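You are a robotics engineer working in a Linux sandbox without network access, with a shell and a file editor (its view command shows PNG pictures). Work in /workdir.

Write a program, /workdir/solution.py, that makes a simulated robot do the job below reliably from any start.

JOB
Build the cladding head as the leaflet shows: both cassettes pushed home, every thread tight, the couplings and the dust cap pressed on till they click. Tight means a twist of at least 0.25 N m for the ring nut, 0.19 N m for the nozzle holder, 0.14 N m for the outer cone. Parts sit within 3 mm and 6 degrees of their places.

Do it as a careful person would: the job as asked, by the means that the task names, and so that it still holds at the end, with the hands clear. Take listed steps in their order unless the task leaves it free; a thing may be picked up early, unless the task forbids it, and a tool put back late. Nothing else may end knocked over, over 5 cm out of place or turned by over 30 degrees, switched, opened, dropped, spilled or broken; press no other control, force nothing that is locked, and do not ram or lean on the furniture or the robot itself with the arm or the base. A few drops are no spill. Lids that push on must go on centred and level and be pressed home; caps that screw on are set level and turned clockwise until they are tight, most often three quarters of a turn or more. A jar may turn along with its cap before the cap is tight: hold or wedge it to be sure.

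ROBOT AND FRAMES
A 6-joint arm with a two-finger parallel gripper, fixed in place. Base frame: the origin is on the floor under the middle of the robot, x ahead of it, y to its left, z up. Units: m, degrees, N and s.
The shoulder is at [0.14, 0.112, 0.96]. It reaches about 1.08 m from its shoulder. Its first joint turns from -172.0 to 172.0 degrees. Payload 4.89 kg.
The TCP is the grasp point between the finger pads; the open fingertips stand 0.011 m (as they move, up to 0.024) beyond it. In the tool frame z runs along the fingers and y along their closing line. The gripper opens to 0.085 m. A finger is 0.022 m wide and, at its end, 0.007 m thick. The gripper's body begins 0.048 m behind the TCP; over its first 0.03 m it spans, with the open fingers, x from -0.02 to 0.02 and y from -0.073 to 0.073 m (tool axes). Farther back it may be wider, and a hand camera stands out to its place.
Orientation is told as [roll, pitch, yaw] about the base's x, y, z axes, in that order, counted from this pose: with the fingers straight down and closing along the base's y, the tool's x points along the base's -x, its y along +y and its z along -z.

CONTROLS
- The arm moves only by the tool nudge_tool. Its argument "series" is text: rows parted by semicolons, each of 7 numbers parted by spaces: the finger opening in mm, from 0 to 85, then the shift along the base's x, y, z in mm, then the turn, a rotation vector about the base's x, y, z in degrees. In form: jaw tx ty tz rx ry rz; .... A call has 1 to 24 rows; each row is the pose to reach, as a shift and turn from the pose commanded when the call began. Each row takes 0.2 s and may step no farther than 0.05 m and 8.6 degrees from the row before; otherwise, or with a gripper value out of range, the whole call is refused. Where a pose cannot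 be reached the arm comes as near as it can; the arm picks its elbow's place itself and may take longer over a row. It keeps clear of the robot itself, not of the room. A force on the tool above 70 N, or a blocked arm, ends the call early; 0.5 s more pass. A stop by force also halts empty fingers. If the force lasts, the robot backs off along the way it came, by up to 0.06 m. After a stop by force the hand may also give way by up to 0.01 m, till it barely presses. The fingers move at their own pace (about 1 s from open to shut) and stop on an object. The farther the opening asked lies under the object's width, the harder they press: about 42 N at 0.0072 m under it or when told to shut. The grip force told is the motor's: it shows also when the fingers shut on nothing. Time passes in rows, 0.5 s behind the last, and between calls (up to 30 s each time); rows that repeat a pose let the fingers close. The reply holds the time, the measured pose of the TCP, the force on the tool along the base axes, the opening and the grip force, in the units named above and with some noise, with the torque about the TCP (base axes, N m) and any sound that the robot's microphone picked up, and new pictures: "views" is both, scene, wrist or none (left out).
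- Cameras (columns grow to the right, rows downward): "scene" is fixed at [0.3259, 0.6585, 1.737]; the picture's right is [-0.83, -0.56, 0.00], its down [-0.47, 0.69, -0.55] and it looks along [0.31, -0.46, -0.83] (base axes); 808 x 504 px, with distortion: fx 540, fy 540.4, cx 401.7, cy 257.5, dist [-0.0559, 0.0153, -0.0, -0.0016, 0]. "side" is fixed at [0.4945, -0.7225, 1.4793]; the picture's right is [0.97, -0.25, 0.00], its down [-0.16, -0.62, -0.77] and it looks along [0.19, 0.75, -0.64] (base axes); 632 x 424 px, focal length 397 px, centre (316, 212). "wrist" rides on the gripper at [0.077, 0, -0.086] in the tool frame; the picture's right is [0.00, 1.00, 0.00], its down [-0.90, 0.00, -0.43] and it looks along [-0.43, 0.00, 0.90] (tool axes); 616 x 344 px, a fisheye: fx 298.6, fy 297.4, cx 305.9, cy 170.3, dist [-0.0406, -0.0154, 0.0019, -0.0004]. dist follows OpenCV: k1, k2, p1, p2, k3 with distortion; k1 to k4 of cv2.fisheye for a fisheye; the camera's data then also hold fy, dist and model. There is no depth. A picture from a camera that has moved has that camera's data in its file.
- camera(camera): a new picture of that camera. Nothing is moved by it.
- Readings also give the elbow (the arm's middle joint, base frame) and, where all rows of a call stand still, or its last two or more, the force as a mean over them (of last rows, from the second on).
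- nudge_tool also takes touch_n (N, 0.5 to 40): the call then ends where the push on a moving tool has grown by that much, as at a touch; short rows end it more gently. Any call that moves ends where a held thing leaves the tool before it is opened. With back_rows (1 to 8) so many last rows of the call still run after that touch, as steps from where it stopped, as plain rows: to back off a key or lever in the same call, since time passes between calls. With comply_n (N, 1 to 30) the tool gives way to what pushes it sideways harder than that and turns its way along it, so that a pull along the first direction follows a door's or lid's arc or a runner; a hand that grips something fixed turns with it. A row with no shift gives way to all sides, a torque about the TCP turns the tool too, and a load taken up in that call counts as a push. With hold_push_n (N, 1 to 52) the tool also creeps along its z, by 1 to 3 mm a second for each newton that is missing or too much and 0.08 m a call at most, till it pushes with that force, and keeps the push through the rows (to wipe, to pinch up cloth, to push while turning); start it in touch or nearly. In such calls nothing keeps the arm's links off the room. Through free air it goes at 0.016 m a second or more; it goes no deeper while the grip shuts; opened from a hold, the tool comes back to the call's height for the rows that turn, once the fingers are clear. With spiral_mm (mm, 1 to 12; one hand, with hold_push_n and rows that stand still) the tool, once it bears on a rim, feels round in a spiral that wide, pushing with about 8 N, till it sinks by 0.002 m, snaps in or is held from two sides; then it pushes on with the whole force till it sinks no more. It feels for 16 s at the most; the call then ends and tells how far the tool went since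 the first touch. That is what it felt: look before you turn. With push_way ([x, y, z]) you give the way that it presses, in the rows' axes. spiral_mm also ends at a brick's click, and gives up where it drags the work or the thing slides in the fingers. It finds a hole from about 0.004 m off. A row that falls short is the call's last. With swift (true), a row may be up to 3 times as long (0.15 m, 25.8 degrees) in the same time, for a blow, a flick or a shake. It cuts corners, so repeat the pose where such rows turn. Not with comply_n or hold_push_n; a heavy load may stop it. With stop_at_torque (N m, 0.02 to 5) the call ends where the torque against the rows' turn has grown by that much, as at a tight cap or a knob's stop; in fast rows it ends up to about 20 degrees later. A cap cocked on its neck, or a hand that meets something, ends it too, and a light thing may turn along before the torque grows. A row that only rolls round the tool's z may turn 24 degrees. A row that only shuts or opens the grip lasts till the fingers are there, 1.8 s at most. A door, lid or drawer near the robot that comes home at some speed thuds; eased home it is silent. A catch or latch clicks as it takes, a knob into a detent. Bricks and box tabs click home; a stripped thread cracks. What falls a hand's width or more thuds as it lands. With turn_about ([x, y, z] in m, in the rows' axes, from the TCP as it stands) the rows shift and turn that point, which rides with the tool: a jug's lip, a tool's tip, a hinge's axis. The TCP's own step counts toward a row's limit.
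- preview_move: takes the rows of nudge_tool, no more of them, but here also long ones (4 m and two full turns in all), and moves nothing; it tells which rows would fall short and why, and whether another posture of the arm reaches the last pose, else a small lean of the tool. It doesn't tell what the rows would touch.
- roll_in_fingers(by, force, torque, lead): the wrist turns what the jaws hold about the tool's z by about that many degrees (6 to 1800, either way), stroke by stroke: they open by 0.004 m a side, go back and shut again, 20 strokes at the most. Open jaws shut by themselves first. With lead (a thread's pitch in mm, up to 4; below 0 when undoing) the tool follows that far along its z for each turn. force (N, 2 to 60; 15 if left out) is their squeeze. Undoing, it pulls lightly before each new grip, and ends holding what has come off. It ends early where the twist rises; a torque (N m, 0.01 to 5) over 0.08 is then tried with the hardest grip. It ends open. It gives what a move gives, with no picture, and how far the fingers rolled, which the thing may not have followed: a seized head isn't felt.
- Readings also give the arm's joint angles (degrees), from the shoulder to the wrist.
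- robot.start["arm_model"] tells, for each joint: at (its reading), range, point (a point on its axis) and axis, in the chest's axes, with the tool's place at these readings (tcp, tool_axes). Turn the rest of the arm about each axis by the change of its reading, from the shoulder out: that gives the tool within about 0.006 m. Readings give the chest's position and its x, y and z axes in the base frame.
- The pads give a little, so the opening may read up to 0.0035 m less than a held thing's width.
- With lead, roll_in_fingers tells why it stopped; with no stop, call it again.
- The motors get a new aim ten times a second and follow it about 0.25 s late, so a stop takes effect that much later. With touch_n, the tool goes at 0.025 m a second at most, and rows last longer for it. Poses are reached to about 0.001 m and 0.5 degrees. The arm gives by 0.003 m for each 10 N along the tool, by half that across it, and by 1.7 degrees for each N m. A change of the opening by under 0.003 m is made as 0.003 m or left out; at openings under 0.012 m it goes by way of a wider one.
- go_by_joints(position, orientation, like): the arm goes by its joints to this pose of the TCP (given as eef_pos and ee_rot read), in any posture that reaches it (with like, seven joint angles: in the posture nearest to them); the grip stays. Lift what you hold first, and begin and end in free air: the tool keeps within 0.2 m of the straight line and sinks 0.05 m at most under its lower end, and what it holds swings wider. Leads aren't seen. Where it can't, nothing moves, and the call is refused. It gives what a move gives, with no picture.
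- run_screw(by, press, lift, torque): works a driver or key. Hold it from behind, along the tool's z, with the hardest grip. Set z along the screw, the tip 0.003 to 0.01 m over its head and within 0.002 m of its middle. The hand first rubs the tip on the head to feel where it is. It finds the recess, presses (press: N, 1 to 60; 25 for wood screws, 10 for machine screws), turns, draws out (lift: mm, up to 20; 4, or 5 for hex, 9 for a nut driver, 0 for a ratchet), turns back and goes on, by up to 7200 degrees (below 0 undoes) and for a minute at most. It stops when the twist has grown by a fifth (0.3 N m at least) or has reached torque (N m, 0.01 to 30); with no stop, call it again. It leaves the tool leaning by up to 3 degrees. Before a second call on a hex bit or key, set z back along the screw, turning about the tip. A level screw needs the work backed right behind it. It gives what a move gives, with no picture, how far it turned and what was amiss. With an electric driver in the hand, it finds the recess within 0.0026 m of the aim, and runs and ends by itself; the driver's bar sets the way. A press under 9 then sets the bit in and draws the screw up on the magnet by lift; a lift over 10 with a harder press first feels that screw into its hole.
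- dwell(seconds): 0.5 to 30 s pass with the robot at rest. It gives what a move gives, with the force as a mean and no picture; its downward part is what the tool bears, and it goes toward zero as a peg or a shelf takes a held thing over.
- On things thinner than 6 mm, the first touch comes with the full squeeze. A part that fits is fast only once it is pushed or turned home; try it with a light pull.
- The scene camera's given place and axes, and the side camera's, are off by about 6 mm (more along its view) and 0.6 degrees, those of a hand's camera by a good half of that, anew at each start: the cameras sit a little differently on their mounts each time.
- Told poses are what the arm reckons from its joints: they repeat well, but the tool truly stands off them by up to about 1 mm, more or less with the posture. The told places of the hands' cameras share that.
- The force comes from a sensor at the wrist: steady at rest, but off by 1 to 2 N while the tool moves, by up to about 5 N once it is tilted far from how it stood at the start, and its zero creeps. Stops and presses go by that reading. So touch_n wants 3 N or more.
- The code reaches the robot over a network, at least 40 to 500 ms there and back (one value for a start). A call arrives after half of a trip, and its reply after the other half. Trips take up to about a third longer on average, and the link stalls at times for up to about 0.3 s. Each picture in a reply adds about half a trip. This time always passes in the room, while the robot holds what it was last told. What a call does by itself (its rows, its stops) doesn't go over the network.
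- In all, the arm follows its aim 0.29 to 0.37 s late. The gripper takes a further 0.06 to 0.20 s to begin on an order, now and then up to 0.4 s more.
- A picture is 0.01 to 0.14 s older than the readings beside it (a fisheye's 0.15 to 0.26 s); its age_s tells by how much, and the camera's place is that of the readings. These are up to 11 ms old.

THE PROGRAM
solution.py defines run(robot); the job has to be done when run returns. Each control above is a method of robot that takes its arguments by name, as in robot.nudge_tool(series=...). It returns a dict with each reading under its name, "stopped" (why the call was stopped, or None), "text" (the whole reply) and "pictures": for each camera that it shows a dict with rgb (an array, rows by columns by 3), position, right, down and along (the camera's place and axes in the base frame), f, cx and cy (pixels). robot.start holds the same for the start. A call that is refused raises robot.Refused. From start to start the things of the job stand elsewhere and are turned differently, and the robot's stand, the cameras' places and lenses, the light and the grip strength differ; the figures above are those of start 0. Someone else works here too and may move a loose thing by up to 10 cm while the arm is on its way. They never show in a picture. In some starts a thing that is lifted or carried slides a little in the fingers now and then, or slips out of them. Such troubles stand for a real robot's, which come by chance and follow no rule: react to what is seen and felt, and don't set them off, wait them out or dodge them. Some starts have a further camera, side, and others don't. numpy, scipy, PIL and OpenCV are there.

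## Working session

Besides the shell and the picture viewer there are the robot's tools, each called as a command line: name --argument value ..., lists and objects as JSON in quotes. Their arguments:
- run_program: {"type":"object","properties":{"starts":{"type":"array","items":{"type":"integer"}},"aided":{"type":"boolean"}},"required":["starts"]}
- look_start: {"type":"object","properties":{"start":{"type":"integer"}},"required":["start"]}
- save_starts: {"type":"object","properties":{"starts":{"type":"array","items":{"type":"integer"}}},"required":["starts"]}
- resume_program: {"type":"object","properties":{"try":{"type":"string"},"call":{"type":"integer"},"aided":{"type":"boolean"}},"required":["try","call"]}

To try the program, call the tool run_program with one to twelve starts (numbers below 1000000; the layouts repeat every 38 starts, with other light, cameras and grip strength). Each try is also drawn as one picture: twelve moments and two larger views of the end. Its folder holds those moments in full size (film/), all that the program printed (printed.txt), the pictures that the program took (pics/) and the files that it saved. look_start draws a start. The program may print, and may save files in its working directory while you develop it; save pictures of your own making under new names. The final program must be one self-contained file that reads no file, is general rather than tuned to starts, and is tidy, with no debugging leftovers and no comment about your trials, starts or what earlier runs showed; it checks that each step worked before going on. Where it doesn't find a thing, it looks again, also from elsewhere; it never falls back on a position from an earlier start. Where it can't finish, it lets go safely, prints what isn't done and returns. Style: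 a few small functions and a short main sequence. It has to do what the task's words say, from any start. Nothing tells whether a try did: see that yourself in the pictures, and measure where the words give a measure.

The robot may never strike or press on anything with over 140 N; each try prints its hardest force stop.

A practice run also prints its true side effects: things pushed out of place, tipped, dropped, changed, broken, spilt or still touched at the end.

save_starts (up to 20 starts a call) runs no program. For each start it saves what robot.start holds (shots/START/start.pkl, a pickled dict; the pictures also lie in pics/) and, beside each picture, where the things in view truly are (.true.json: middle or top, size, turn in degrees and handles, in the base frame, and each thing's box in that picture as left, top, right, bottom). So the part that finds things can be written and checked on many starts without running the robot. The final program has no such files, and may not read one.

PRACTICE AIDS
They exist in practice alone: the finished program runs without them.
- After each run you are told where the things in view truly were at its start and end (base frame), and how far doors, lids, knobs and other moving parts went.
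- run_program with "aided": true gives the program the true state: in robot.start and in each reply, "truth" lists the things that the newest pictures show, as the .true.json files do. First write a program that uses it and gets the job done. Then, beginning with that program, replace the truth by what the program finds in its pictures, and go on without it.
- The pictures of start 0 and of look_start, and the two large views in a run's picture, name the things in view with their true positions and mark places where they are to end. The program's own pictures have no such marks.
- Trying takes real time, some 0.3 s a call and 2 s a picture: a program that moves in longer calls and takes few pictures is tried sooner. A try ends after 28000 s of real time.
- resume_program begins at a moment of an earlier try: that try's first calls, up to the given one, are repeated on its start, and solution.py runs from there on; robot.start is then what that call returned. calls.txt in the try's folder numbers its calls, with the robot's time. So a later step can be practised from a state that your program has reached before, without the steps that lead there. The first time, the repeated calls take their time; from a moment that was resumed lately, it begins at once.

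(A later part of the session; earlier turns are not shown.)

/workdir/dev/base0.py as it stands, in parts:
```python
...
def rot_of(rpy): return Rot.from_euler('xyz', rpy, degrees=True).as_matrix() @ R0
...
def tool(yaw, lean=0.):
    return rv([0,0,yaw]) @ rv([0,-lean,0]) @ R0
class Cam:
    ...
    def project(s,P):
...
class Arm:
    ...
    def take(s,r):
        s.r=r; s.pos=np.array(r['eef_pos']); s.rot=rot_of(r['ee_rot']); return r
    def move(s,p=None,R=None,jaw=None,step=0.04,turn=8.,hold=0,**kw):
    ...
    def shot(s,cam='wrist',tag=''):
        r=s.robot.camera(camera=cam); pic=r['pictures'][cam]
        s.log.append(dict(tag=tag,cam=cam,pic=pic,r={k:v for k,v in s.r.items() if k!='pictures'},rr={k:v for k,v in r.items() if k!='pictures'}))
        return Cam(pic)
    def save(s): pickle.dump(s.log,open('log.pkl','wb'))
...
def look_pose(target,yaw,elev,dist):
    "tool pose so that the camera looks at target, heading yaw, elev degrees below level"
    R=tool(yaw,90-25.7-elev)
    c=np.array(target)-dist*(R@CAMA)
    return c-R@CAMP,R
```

View /workdir/v/leaf0.png

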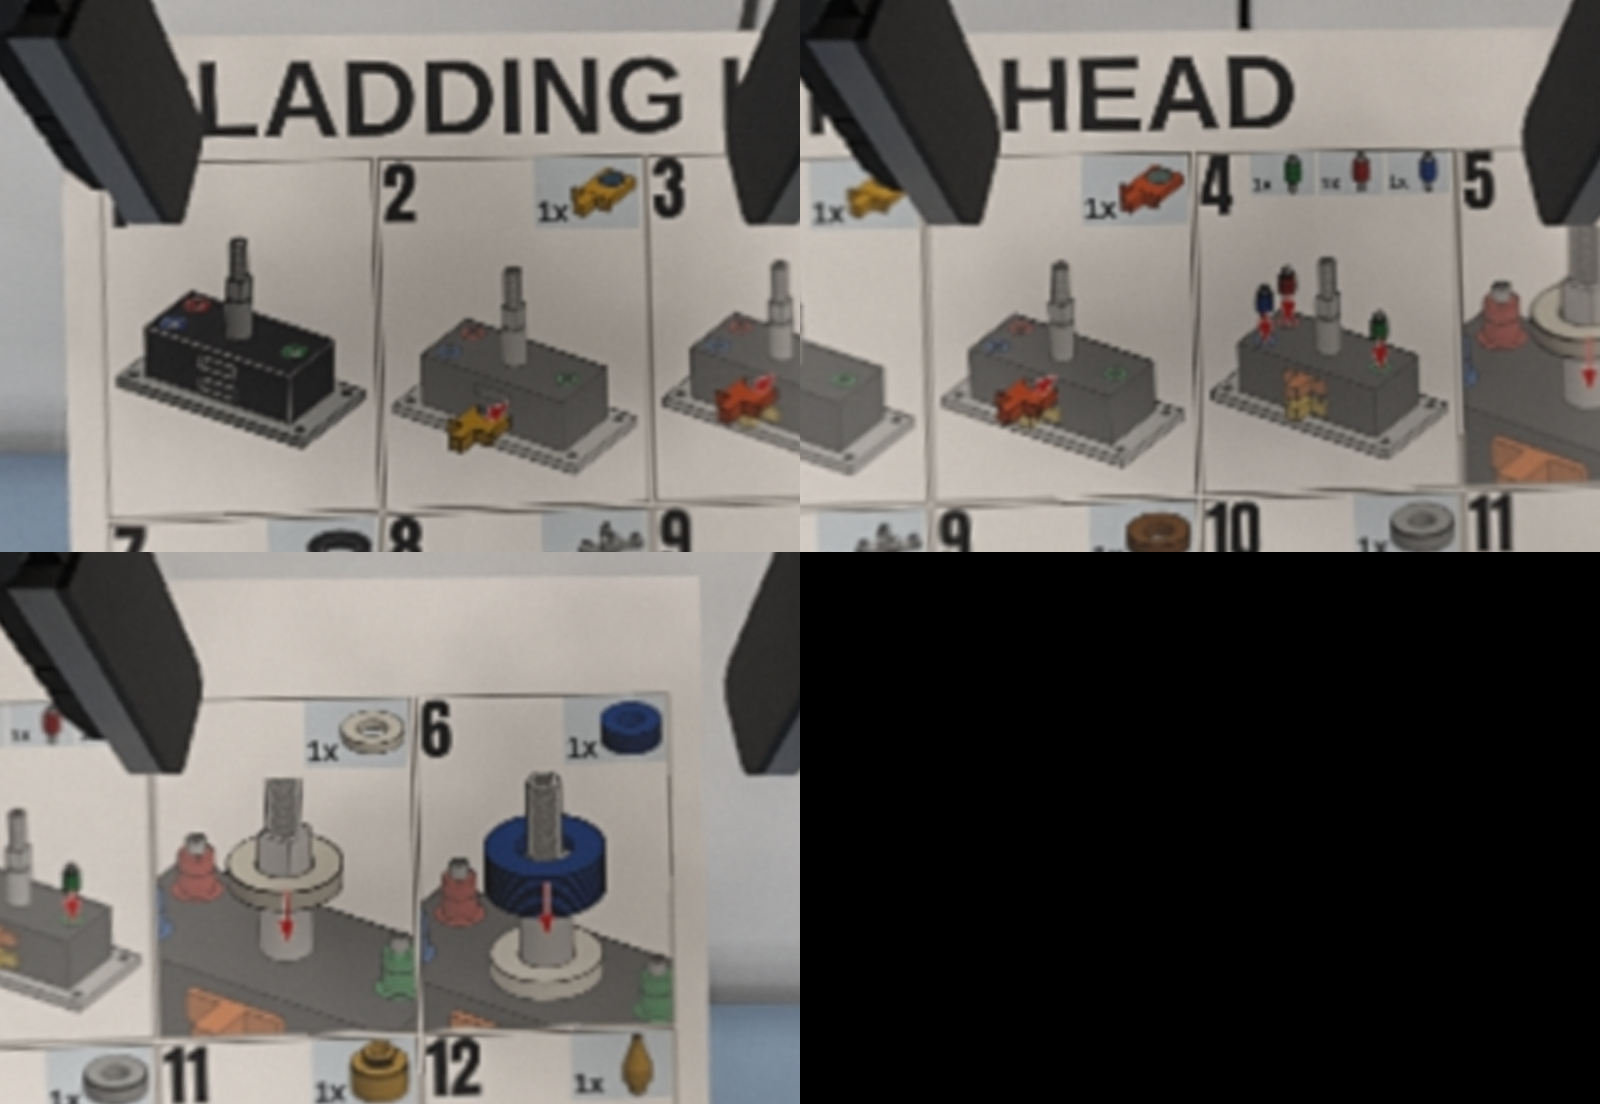

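View /workdir/v/leaf2.png

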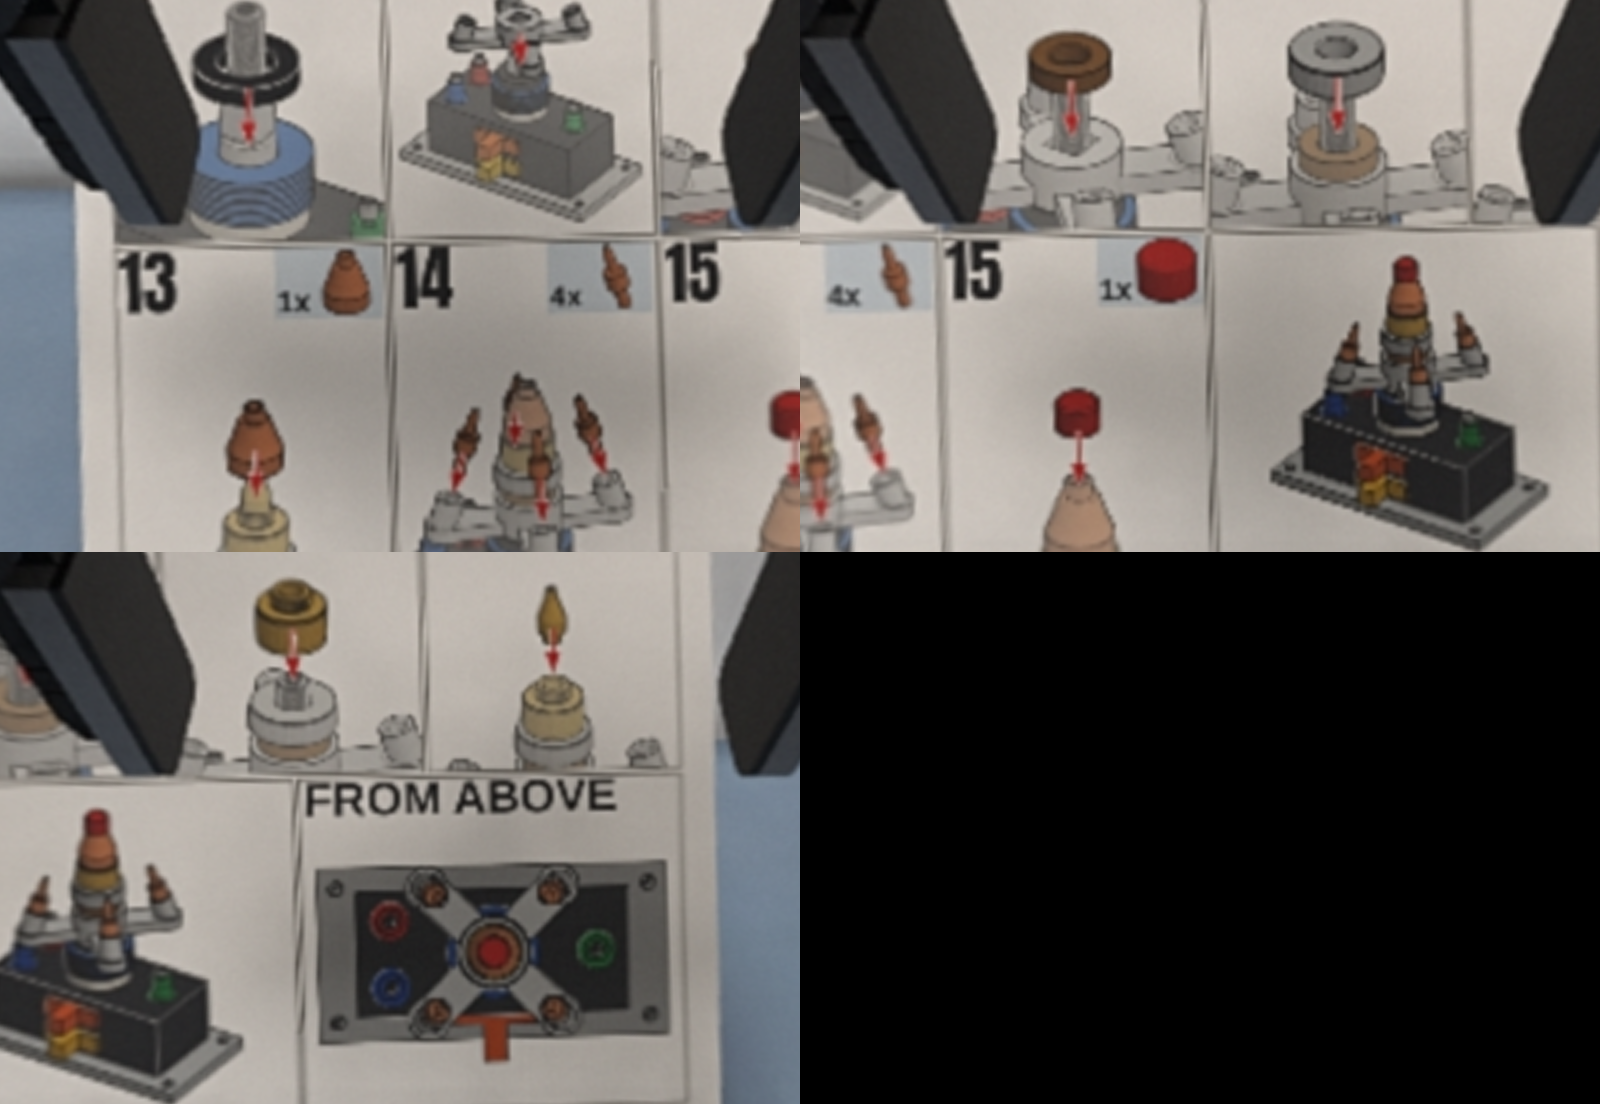

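```bash
cd /workdir; python3 -c "
import cv2,numpy as np
ims=[cv2.resize(cv2.imread(f'runs/004_start0/pics/{n:03d}_wrist.png')[::-1,::-1],None,fx=1.4,fy=1.4,interpolation=cv2.INTER_CUBIC) for n in (32,35,37,40,42,24)]
cv2.imwrite('v/a.png',np.vstack([np.hstack(ims[i:i+2]) for i in (0,2,4)]))"
```

```text
(no output)
```

View /workdir/v/a.png

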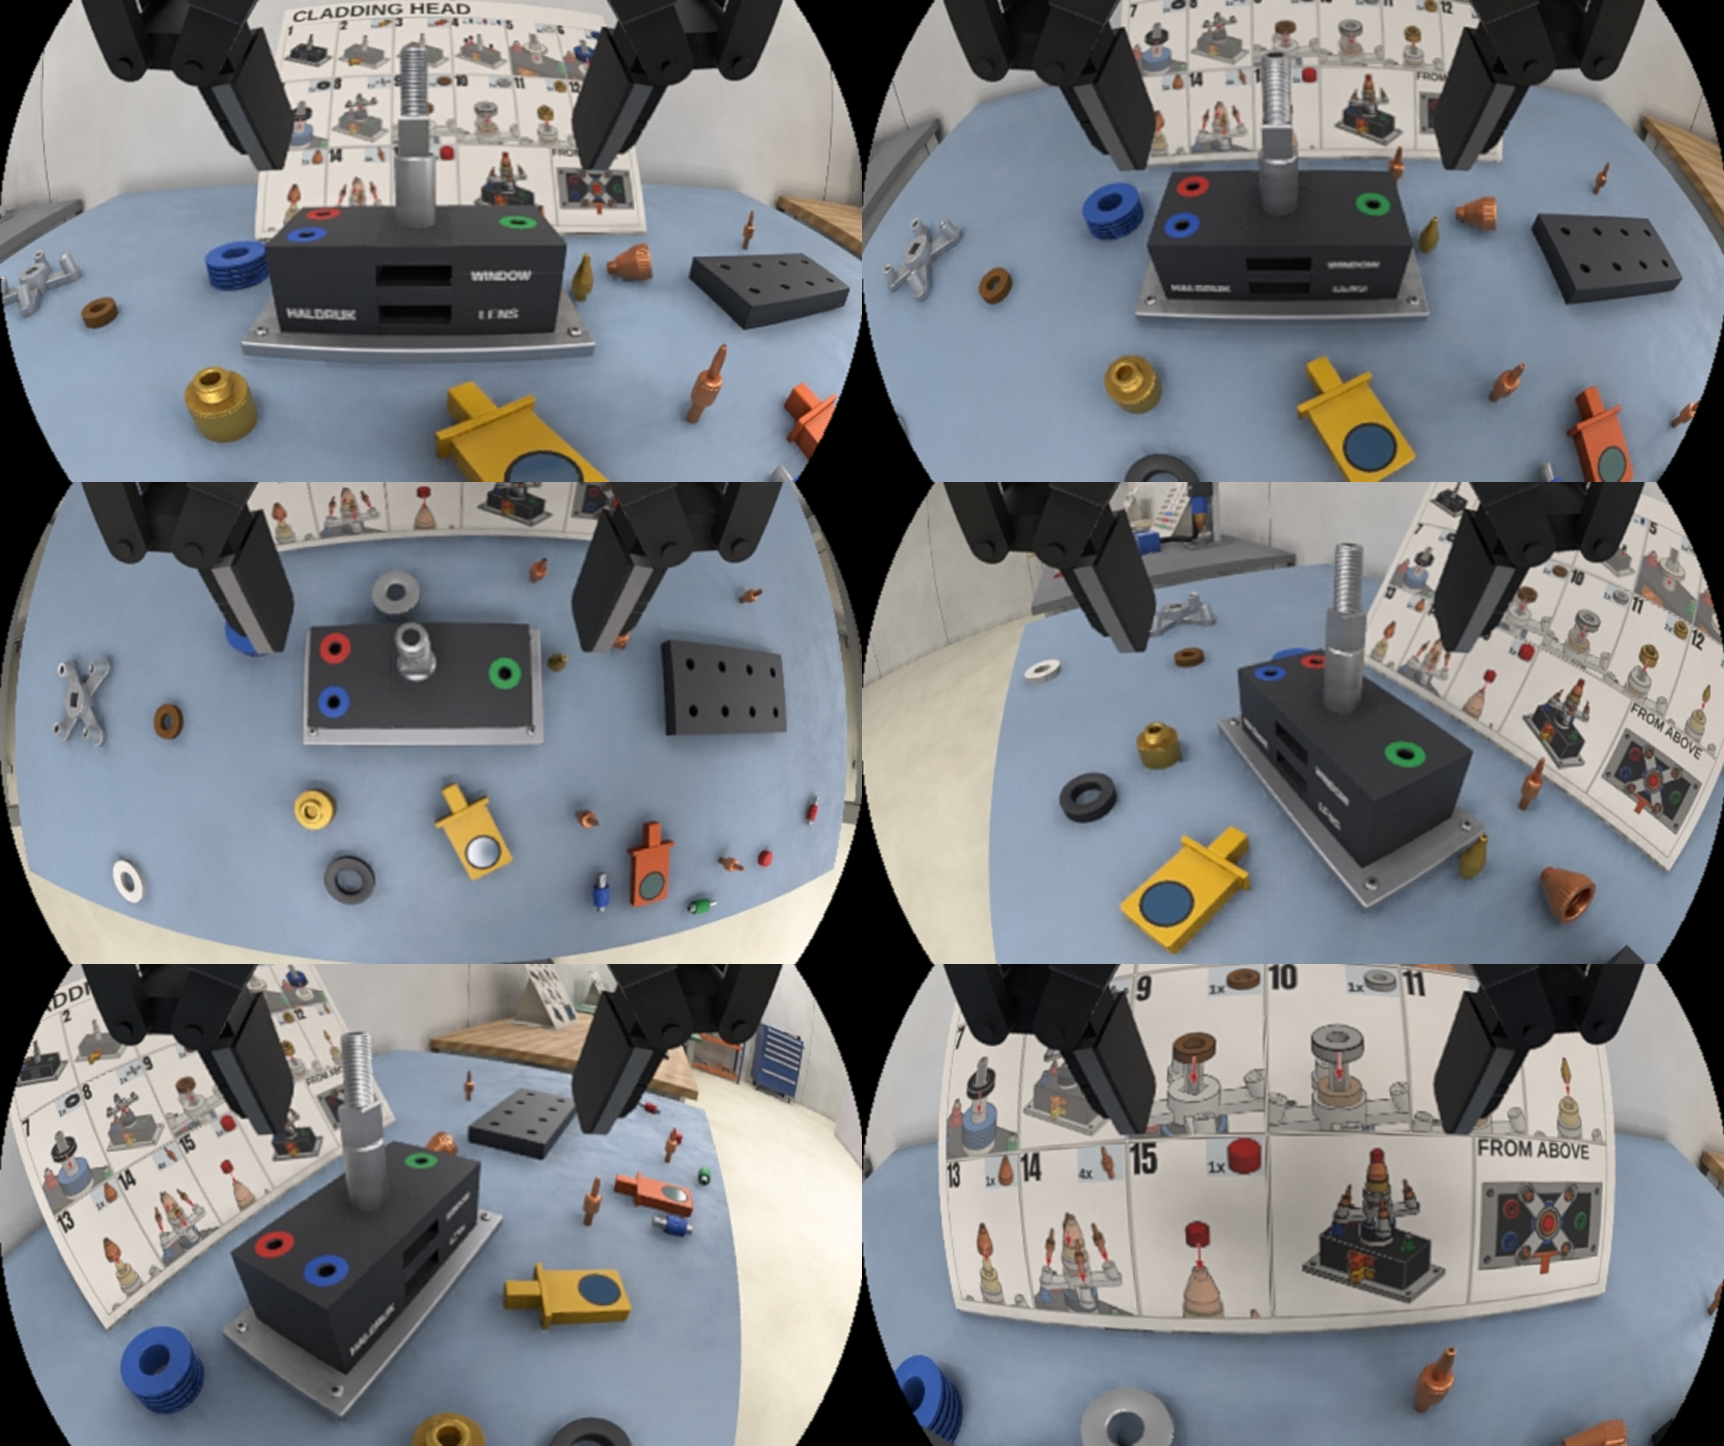

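```bash
cd /workdir; cat dev/base0.py > solution.py; cat >> solution.py <<'EOF'
def run(robot):
    a=Arm(robot)
    sc=Cam(robot.start['pictures']['scene'])
    # gripper portraits
    p=np.array([0.47,0.42,1.32])
    a.move([0.55,0.2,1.25],tool(0))
    for yaw in (-56+90,-56,-56+180):
        a.move(p,tool(yaw),hold=1); a.shot('scene','grip'); print(a.r['text'][:60])
    a.move([0.55,0.2,1.2],tool(0))
    a.move([0.55,-0.1,1.2],tool(0))
    for yaw in (0,90,-90):
        a.move([0.56,-0.42,1.13],tool(yaw-14),hold=1); a.shot('side','grip')
    a.move([0.6,-0.2,1.1],tool(0))
    # finger tips against the bench
    for j in (85,70,55,40,25,12,0):
        a.move([0.72,-0.27,0.79],jaw=j,hold=3); a.shot(tag='jaw')
        r=a.move([0.72,-0.27,0.74],touch_n=4,step=0.003)
        print(j,r['finger_gap'],r['eef_pos'],r['wrist_force'],r['stopped'])
        r=a.take(robot.dwell(seconds=0.5)); print('  ',r['eef_pos'],r['wrist_force'])
    a.move([0.72,-0.27,0.9],jaw=85)
    a.move([0.72,0.0,1.0])
    B=[0.82,0.15,0.80]
    for yaw,el,d in [(0,65,0.25),(0,45,0.22),(45,60,0.25),(90,65,0.25),(135,70,0.27),(90,45,0.25),(0,80,0.25),(-45,60,0.25),(-90,65,0.25),(-135,70,0.27),(-90,45,0.25),(0,30,0.2),(25,25,0.2),(-25,25,0.2),(0,15,0.2)]:
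        p,R=look_pose(B,yaw,el,d); a.move(p,R,hold=2); a.shot(tag='body')
        if 'out of reach' in a.r['text']: print('short',yaw,el); a.p=a.pos.copy(); a.R=a.rot.copy()
    a.move([0.68,0.1,0.98],tool(0))
    B=[0.82,-0.166,0.76]
    for yaw,el,d in [(0,65,0.22),(0,40,0.2),(90,65,0.2),(0,80,0.2),(-90,65,0.2),(-45,35,0.2)]:
        p,R=look_pose(B,yaw,el,d); a.move(p,R,hold=2); a.shot(tag='rack')
    a.save()
EOF
```

```text
(no output)
```

run_program --starts '[0]'

```text
start 0: the program ran to its end; ended at 183 s after 89 calls; force stops 0; side effects: none; picture: runs/005_start0/film.png
truly, at the start (base frame, m): lens cassette middle [0.7, 0.108, 0.747], turned 117.0 degrees; window cassette middle [0.652, -0.073, 0.747], turned 95.0 degrees; insulator ring middle [0.611, 0.493, 0.745], turned 137.0 degrees; cooling jacket middle [0.884, 0.306, 0.751], turned 43.0 degrees; spacer ring middle [0.65, 0.216, 0.745], turned -90.0 degrees; jet carrier middle [0.822, 0.566, 0.755], turned 86.0 degrees; gas diffuser middle [0.795, 0.409, 0.745], turned -98.0 degrees; inner cone middle [0.844, 0.032, 0.758], turned 54.0 degrees; powder jet middle [0.927, 0.046, 0.764], turned -91.0 degrees; powder jet middle [0.937, -0.225, 0.764], turned -65.0 degrees; powder jet middle [0.707, 0.008, 0.764], turned 55.0 degrees; powder jet middle [0.638, -0.178, 0.764], turned -5.0 degrees; blue coupling middle [0.63, -0.019, 0.748], turned 6.0 degrees; red coupling middle [0.672, -0.369, 0.748], turned -24.0 degrees; green coupling middle [0.588, -0.155, 0.748], turned -94.0 degrees; ring nut middle [0.908, 0.173, 0.747], turned -82.0 degrees
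truly, at the end (base frame, m): lens cassette middle [0.7, 0.108, 0.747], turned 117.0 degrees; window cassette middle [0.652, -0.073, 0.747], turned 95.0 degrees; insulator ring middle [0.611, 0.493, 0.745], turned 137.0 degrees; cooling jacket middle [0.884, 0.306, 0.751], turned 43.0 degrees; spacer ring middle [0.65, 0.216, 0.745], turned -90.0 degrees; jet carrier middle [0.822, 0.566, 0.755], turned 86.0 degrees; gas diffuser middle [0.795, 0.409, 0.745], turned -98.0 degrees; inner cone middle [0.844, 0.032, 0.758], turned 54.0 degrees; powder jet middle [0.927, 0.046, 0.764], turned -91.0 degrees; powder jet middle [0.937, -0.225, 0.764], turned -65.0 degrees; powder jet middle [0.707, 0.008, 0.764], turned 55.0 degrees; powder jet middle [0.638, -0.178, 0.764], turned -5.0 degrees; blue coupling middle [0.63, -0.019, 0.748], turned 6.0 degrees; red coupling middle [0.672, -0.369, 0.748], turned -24.0 degrees; green coupling middle [0.588, -0.155, 0.748], turned -94.0 degrees; ring nut middle [0.908, 0.173, 0.747], turned -82.0 degrees
clock: 5.8
eef_pos: [0.4692, 0.4199, 1.32]
ee_rot: [0.1, -0.
clock: 10.2
eef_pos: [0.4693, 0.4197, 1.3201]
ee_rot: [0.0, 
clock: 16.8
eef_pos: [0.4694, 0.4198, 1.32]
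ee_rot: [0.0, 0.
85 0.0852 [0.6813, -0.4876, 0.7698] [0.1, -0.3, 0.1] None
   [0.6813, -0.4876, 0.7699] [0.2, -0.1, 0.1]
70 0.0705 [0.6814, -0.4874, 0.7696] [-0.4, -0.4, 0.1] None
   [0.6814, -0.4875, 0.7699] [-0.5, -0.3, 0.2]
55 0.0553 [0.6814, -0.488, 0.7696] [0.1, 0.2, 0.2] None
   [0.6814, -0.488, 0.7699] [0.3, 0.3, 0.3]
40 0.0404 [0.6819, -0.4881, 0.7695] [-0.3, -0.4, -0.1] None
   [0.6819, -0.4882, 0.7697] [-0.2, -0.3, 0.3]
25 0.0252 [0.6819, -0.4882, 0.7698] [-0.3, -0.3, 0.1] None
   [0.6819, -0.4882, 0.7699] [-0.5, -0.1, 0.5]
12 0.0123 [0.6815, -0.4885, 0.7693] [-0.5, -0.3, -0.5] None
   [0.6815, -0.4886, 0.7696] [-0.8, 0.1, -0.7]
0 0.0 [0.6814, -0.4885, 0.7695] [-0.4, 0.0, 0.3] None
   [0.6815, -0.4885, 0.7697] [-0.3, 0.1, 0.6]
short 45 60
```

```bash
cd /workdir; python3 -c "
import pickle,cv2,numpy as np
L=pickle.load(open('runs/005_start0/log.pkl','rb'))
for l in L: print(l['tag'],l['r']['eef_pos'],l['r']['ee_rot'],l['r']['joint angles'],[x for x in l['r']['text'].split('\n') if 'reach' in x])
print(L[4]['r'].keys(), L[4]['rr'].keys())
ims=[cv2.resize(l['pic']['rgb'][...,::-1],(808,504)) for l in L[:6]]
cv2.imwrite('v/a.png',np.vstack([np.hstack(ims[i:i+2]) for i in (0,2,4)]))"
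```

```text
grip [0.4692, 0.4199, 1.32] [0.1, -0.1, 34.0] [32.5, 18.1, 0.0, 41.7, 59.8, 89.9, -1.5] []
grip [0.4693, 0.4197, 1.3201] [0.0, -0.1, -55.9] [32.5, 18.2, 0.0, 41.5, 59.7, 90.1, 88.5] []
grip [0.4694, 0.4198, 1.32] [0.0, 0.0, 123.9] [32.5, 18.1, 0.0, 41.5, 59.7, 90.0, -91.4] []
grip [0.5594, -0.4209, 1.1296] [0.3, 0.0, -13.8] [-52.0, 20.4, 0.0, 67.6, 87.8, 89.8, -38.3] []
grip [0.5597, -0.4203, 1.1301] [-0.1, -0.1, 76.0] [-51.9, 20.3, 0.0, 67.7, 88.0, 89.9, -127.9] []
grip [0.5606, -0.4196, 1.1304] [0.0, -0.1, 123.6] [-51.8, 20.4, 0.0, 67.6, 87.9, 90.0, -175.4] ['out of reach, approached as far as the arm can: row 7 (row 7: joint 6 at its end (1 is at the shoulder); short by 0.001 m and 7.0 degrees)']
jaw [0.6818, -0.4881, 0.8199] [0.0, -0.1, 123.5] [-47.9, 50.1, 0.0, 65.6, 115.7, 90.0, -171.4] []
jaw [0.6817, -0.4883, 0.8199] [0.0, -0.1, 123.5] [-47.9, 50.1, 0.0, 65.6, 115.7, 90.0, -171.5] []
jaw [0.682, -0.4883, 0.8203] [0.0, -0.1, 123.5] [-47.9, 50.2, 0.0, 65.5, 115.6, 90.0, -171.4] []
jaw [0.6816, -0.4879, 0.8196] [0.0, -0.1, 123.6] [-47.9, 50.1, 0.0, 65.7, 115.7, 90.0, -171.5] []
jaw [0.6818, -0.4883, 0.8197] [0.0, -0.1, 123.6] [-47.9, 50.2, 0.0, 65.6, 115.7, 90.0, -171.4] []
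jaw [0.6818, -0.4879, 0.8195] [0.0, -0.1, 123.6] [-47.9, 50.2, 0.0, 65.6, 115.7, 90.0, -171.4] []
jaw [0.6813, -0.4881, 0.8201] [0.0, -0.1, 123.6] [-47.9, 50.1, 0.0, 65.7, 115.7, 90.0, -171.5] []
body [0.7518, -0.0678, 0.969] [0.7, -0.3, 123.6] [-16.6, 29.7, 0.0, 77.6, 106.6, 90.4, -140.2] []
body [0.7268, -0.0685, 0.9297] [-16.2, 10.7, 122.1] [-19.7, 22.2, 0.0, 103.1, 143.6, 83.7, -142.3] []
body [0.7452, -0.0879, 0.9559] [-6.2, 5.7, 154.9] [-20.5, 26.3, 0.0, 87.3, 119.8, 84.3, -175.4] ['out of reach, approached as far as the arm can: row 5 (row 5: joint 6 at its end (1 is at the shoulder); short by 0.007 m and 6.0 degrees)']
body [0.8199, 0.1198, 0.9391] [-0.1, 0.9, 89.8] [-0.8, 41.0, 0.0, 63.8, 104.9, 90.9, -90.5] []
body [0.8367, 0.1329, 0.9602] [0.1, 5.7, 135.1] [1.2, 41.3, 0.0, 61.2, 106.4, 94.2, -134.0] []
body [0.8199, 0.0745, 0.9215] [0.1, -19.4, 89.8] [-10.6, 40.7, 0.0, 68.1, 105.0, 70.9, -101.1] []
body [0.827, 0.1506, 0.9425] [0.1, 15.7, -0.1] [1.1, 54.7, 0.0, 35.8, 74.8, 89.6, 1.2] []
body [0.7898, 0.1798, 0.9359] [0.1, -4.2, -45.2] [4.6, 37.5, 0.0, 71.1, 111.3, 93.1, 49.7] []
body [0.8195, 0.1796, 0.9399] [-0.2, 0.9, -90.1] [3.1, 42.6, 0.0, 60.8, 103.2, 89.1, 93.3] []
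body [0.837, 0.1672, 0.9606] [0.1, 5.8, -135.0] [1.2, 41.2, 0.0, 61.4, 106.9, 86.0, 136.3] []
body [0.8199, 0.226, 0.9208] [0.2, -19.1, -90.1] [12.5, 49.6, 0.0, 52.1, 97.5, 108.7, 103.2] []
body [0.7583, 0.1501, 0.872] [0.0, -34.4, -0.1] [1.6, 33.1, 0.0, 107.1, 174.5, 90.9, 1.4] []
body [0.7584, 0.1218, 0.8668] [0.0, -39.3, 25.0] [-8.0, 33.4, 0.0, 110.7, 178.5, 69.8, -26.7] []
body [0.7582, 0.1787, 0.867] [0.2, -39.5, -24.9] [10.8, 37.4, 0.0, 102.5, 173.8, 111.6, 28.9] []
body [0.7419, 0.1505, 0.8538] [-0.1, -49.3, 0.1] [1.9, 39.2, 0.0, 115.2, 203.7, 91.4, 1.2] []
rack [0.8028, -0.166, 0.8721] [0.0, 1.0, -0.1] [-22.6, 43.5, 0.0, 69.5, 112.0, 90.3, -22.6] []
rack [0.7724, -0.1658, 0.8416] [0.1, -24.1, -0.1] [-27.3, 36.2, 0.0, 98.8, 156.7, 79.1, -25.2] []
rack [0.8193, -0.1742, 0.8541] [-0.1, 0.6, 89.9] [-22.7, 46.3, 0.0, 67.4, 114.1, 90.5, -112.6] []
rack [0.8356, -0.1662, 0.8529] [0.3, 15.9, -0.1] [-20.3, 59.2, 0.0, 40.6, 84.7, 95.1, -19.4] []
rack [0.8193, -0.1575, 0.8545] [0.1, 0.6, -89.9] [-21.9, 46.0, 0.0, 67.9, 113.8, 89.4, 68.1] []
rack [0.7811, -0.1272, 0.8371] [0.1, -29.1, -45.2] [-16.0, 38.9, 0.0, 97.9, 162.8, 103.6, 25.9] []
dict_keys(['stopped', 'text', 'clock', 'eef_pos', 'ee_rot', 'wrist_force', 'wrist_torque', 'finger_gap', 'finger_force', 'joint angles', 'elbow', "joints allow a turn about the tool's z of", 'chest position', 'chest axes']) dict_keys(['stopped', 'text', 'taken'])
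```

View /workdir/v/a.png

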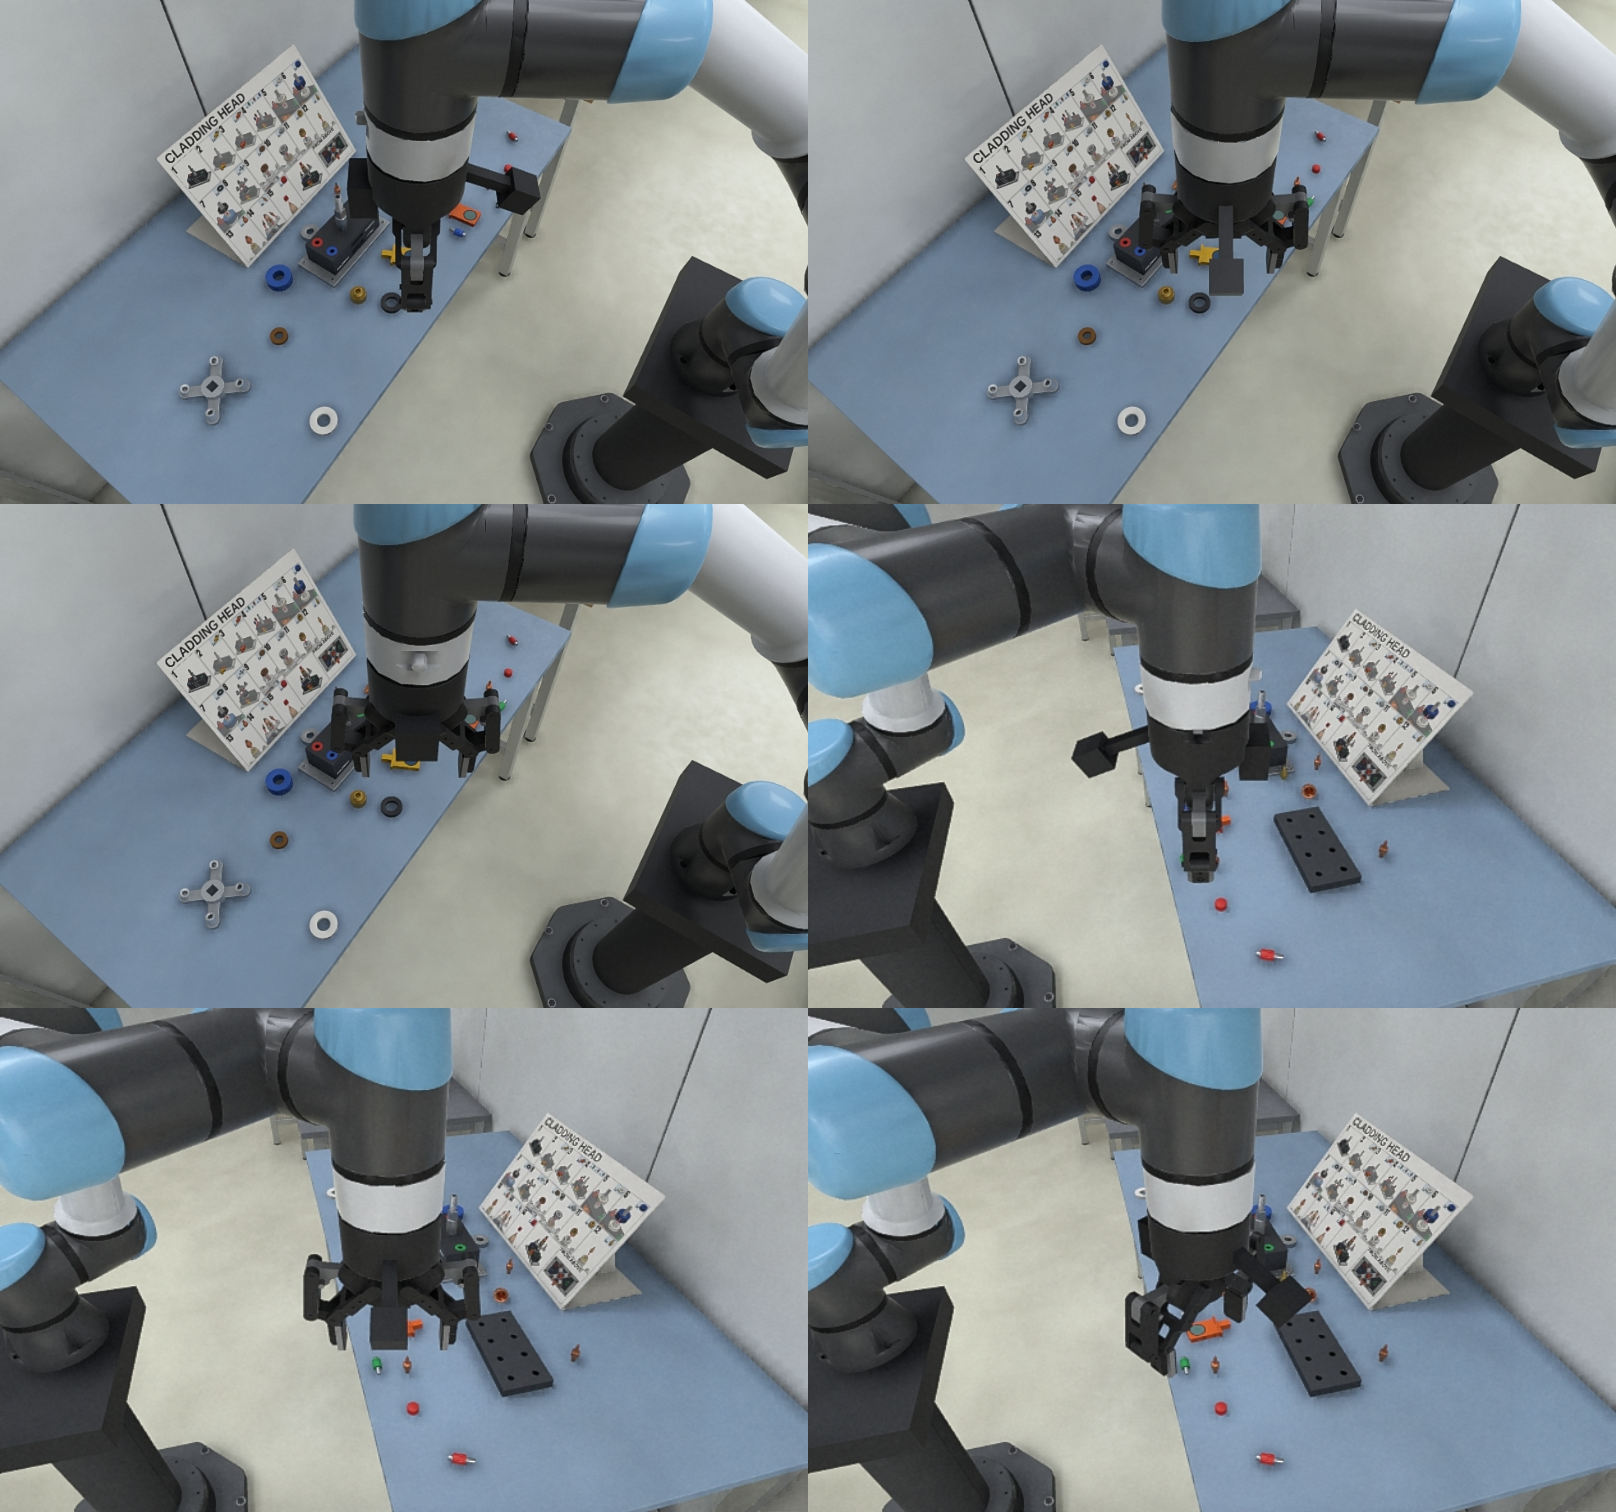

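```bash
cd /workdir; cat > /tmp/g.py <<'EOF'
import sys; sys.path.insert(0,'/workdir/dev')
from base0 import *
L=pickle.load(open('/workdir/runs/005_start0/log.pkl','rb'))
out=[]
for k,ax in ((0,0),(3,0),(4,1)):
    l=L[k]; cam=Cam(l['pic']); p=np.array(l['r']['eef_pos']); R=rot_of(l['r']['ee_rot'])
    g,z=np.meshgrid(np.arange(-0.1,0.13,0.0004),np.arange(-0.3,0.04,0.0004))
    T=np.zeros(g.shape+(3,)); T[...,ax]=g; T[...,2]=z
    uv=cam.project(p+T@R.T).astype(np.float32)
    im=cv2.remap(cam.rgb[...,::-1].copy(),uv[...,0],uv[...,1],cv2.INTER_CUBIC)
    im=(255*(im/255.)**0.6).astype(np.uint8)
    for v in range(-100,130,20):
        x=int((v+100)/0.4); cv2.line(im,(x,0),(x,im.shape[0]),(0,255,255) if v==0 else (0,160,0),1); cv2.putText(im,str(v),(x+2,12),0,0.4,(0,0,255))
    for v in range(-300,40,20):
        y=int((v+300)/0.4); cv2.line(im,(0,y),(im.shape[1],y),(0,255,255) if v==0 else (0,160,0),1); cv2.putText(im,str(v),(2,y-2),0,0.4,(0,0,255))
    out.append(im)
cv2.imwrite('/workdir/v/a.png',np.hstack(out))
EOF
python3 /tmp/g.py; python3 -c "
import pickle
L=pickle.load(open('runs/005_start0/log.pkl','rb'))
print(L[8]['rr']); print(L[8]['pic']['position'],L[8]['pic']['right'],L[8]['pic']['along'])"
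```

```text
{'stopped': None, 'text': 'taken', 'taken': ''}
[ 0.7242 -0.5535  0.9063] [-0.834  -0.5517 -0.0013] [-0.2367  0.3599 -0.9025]
```

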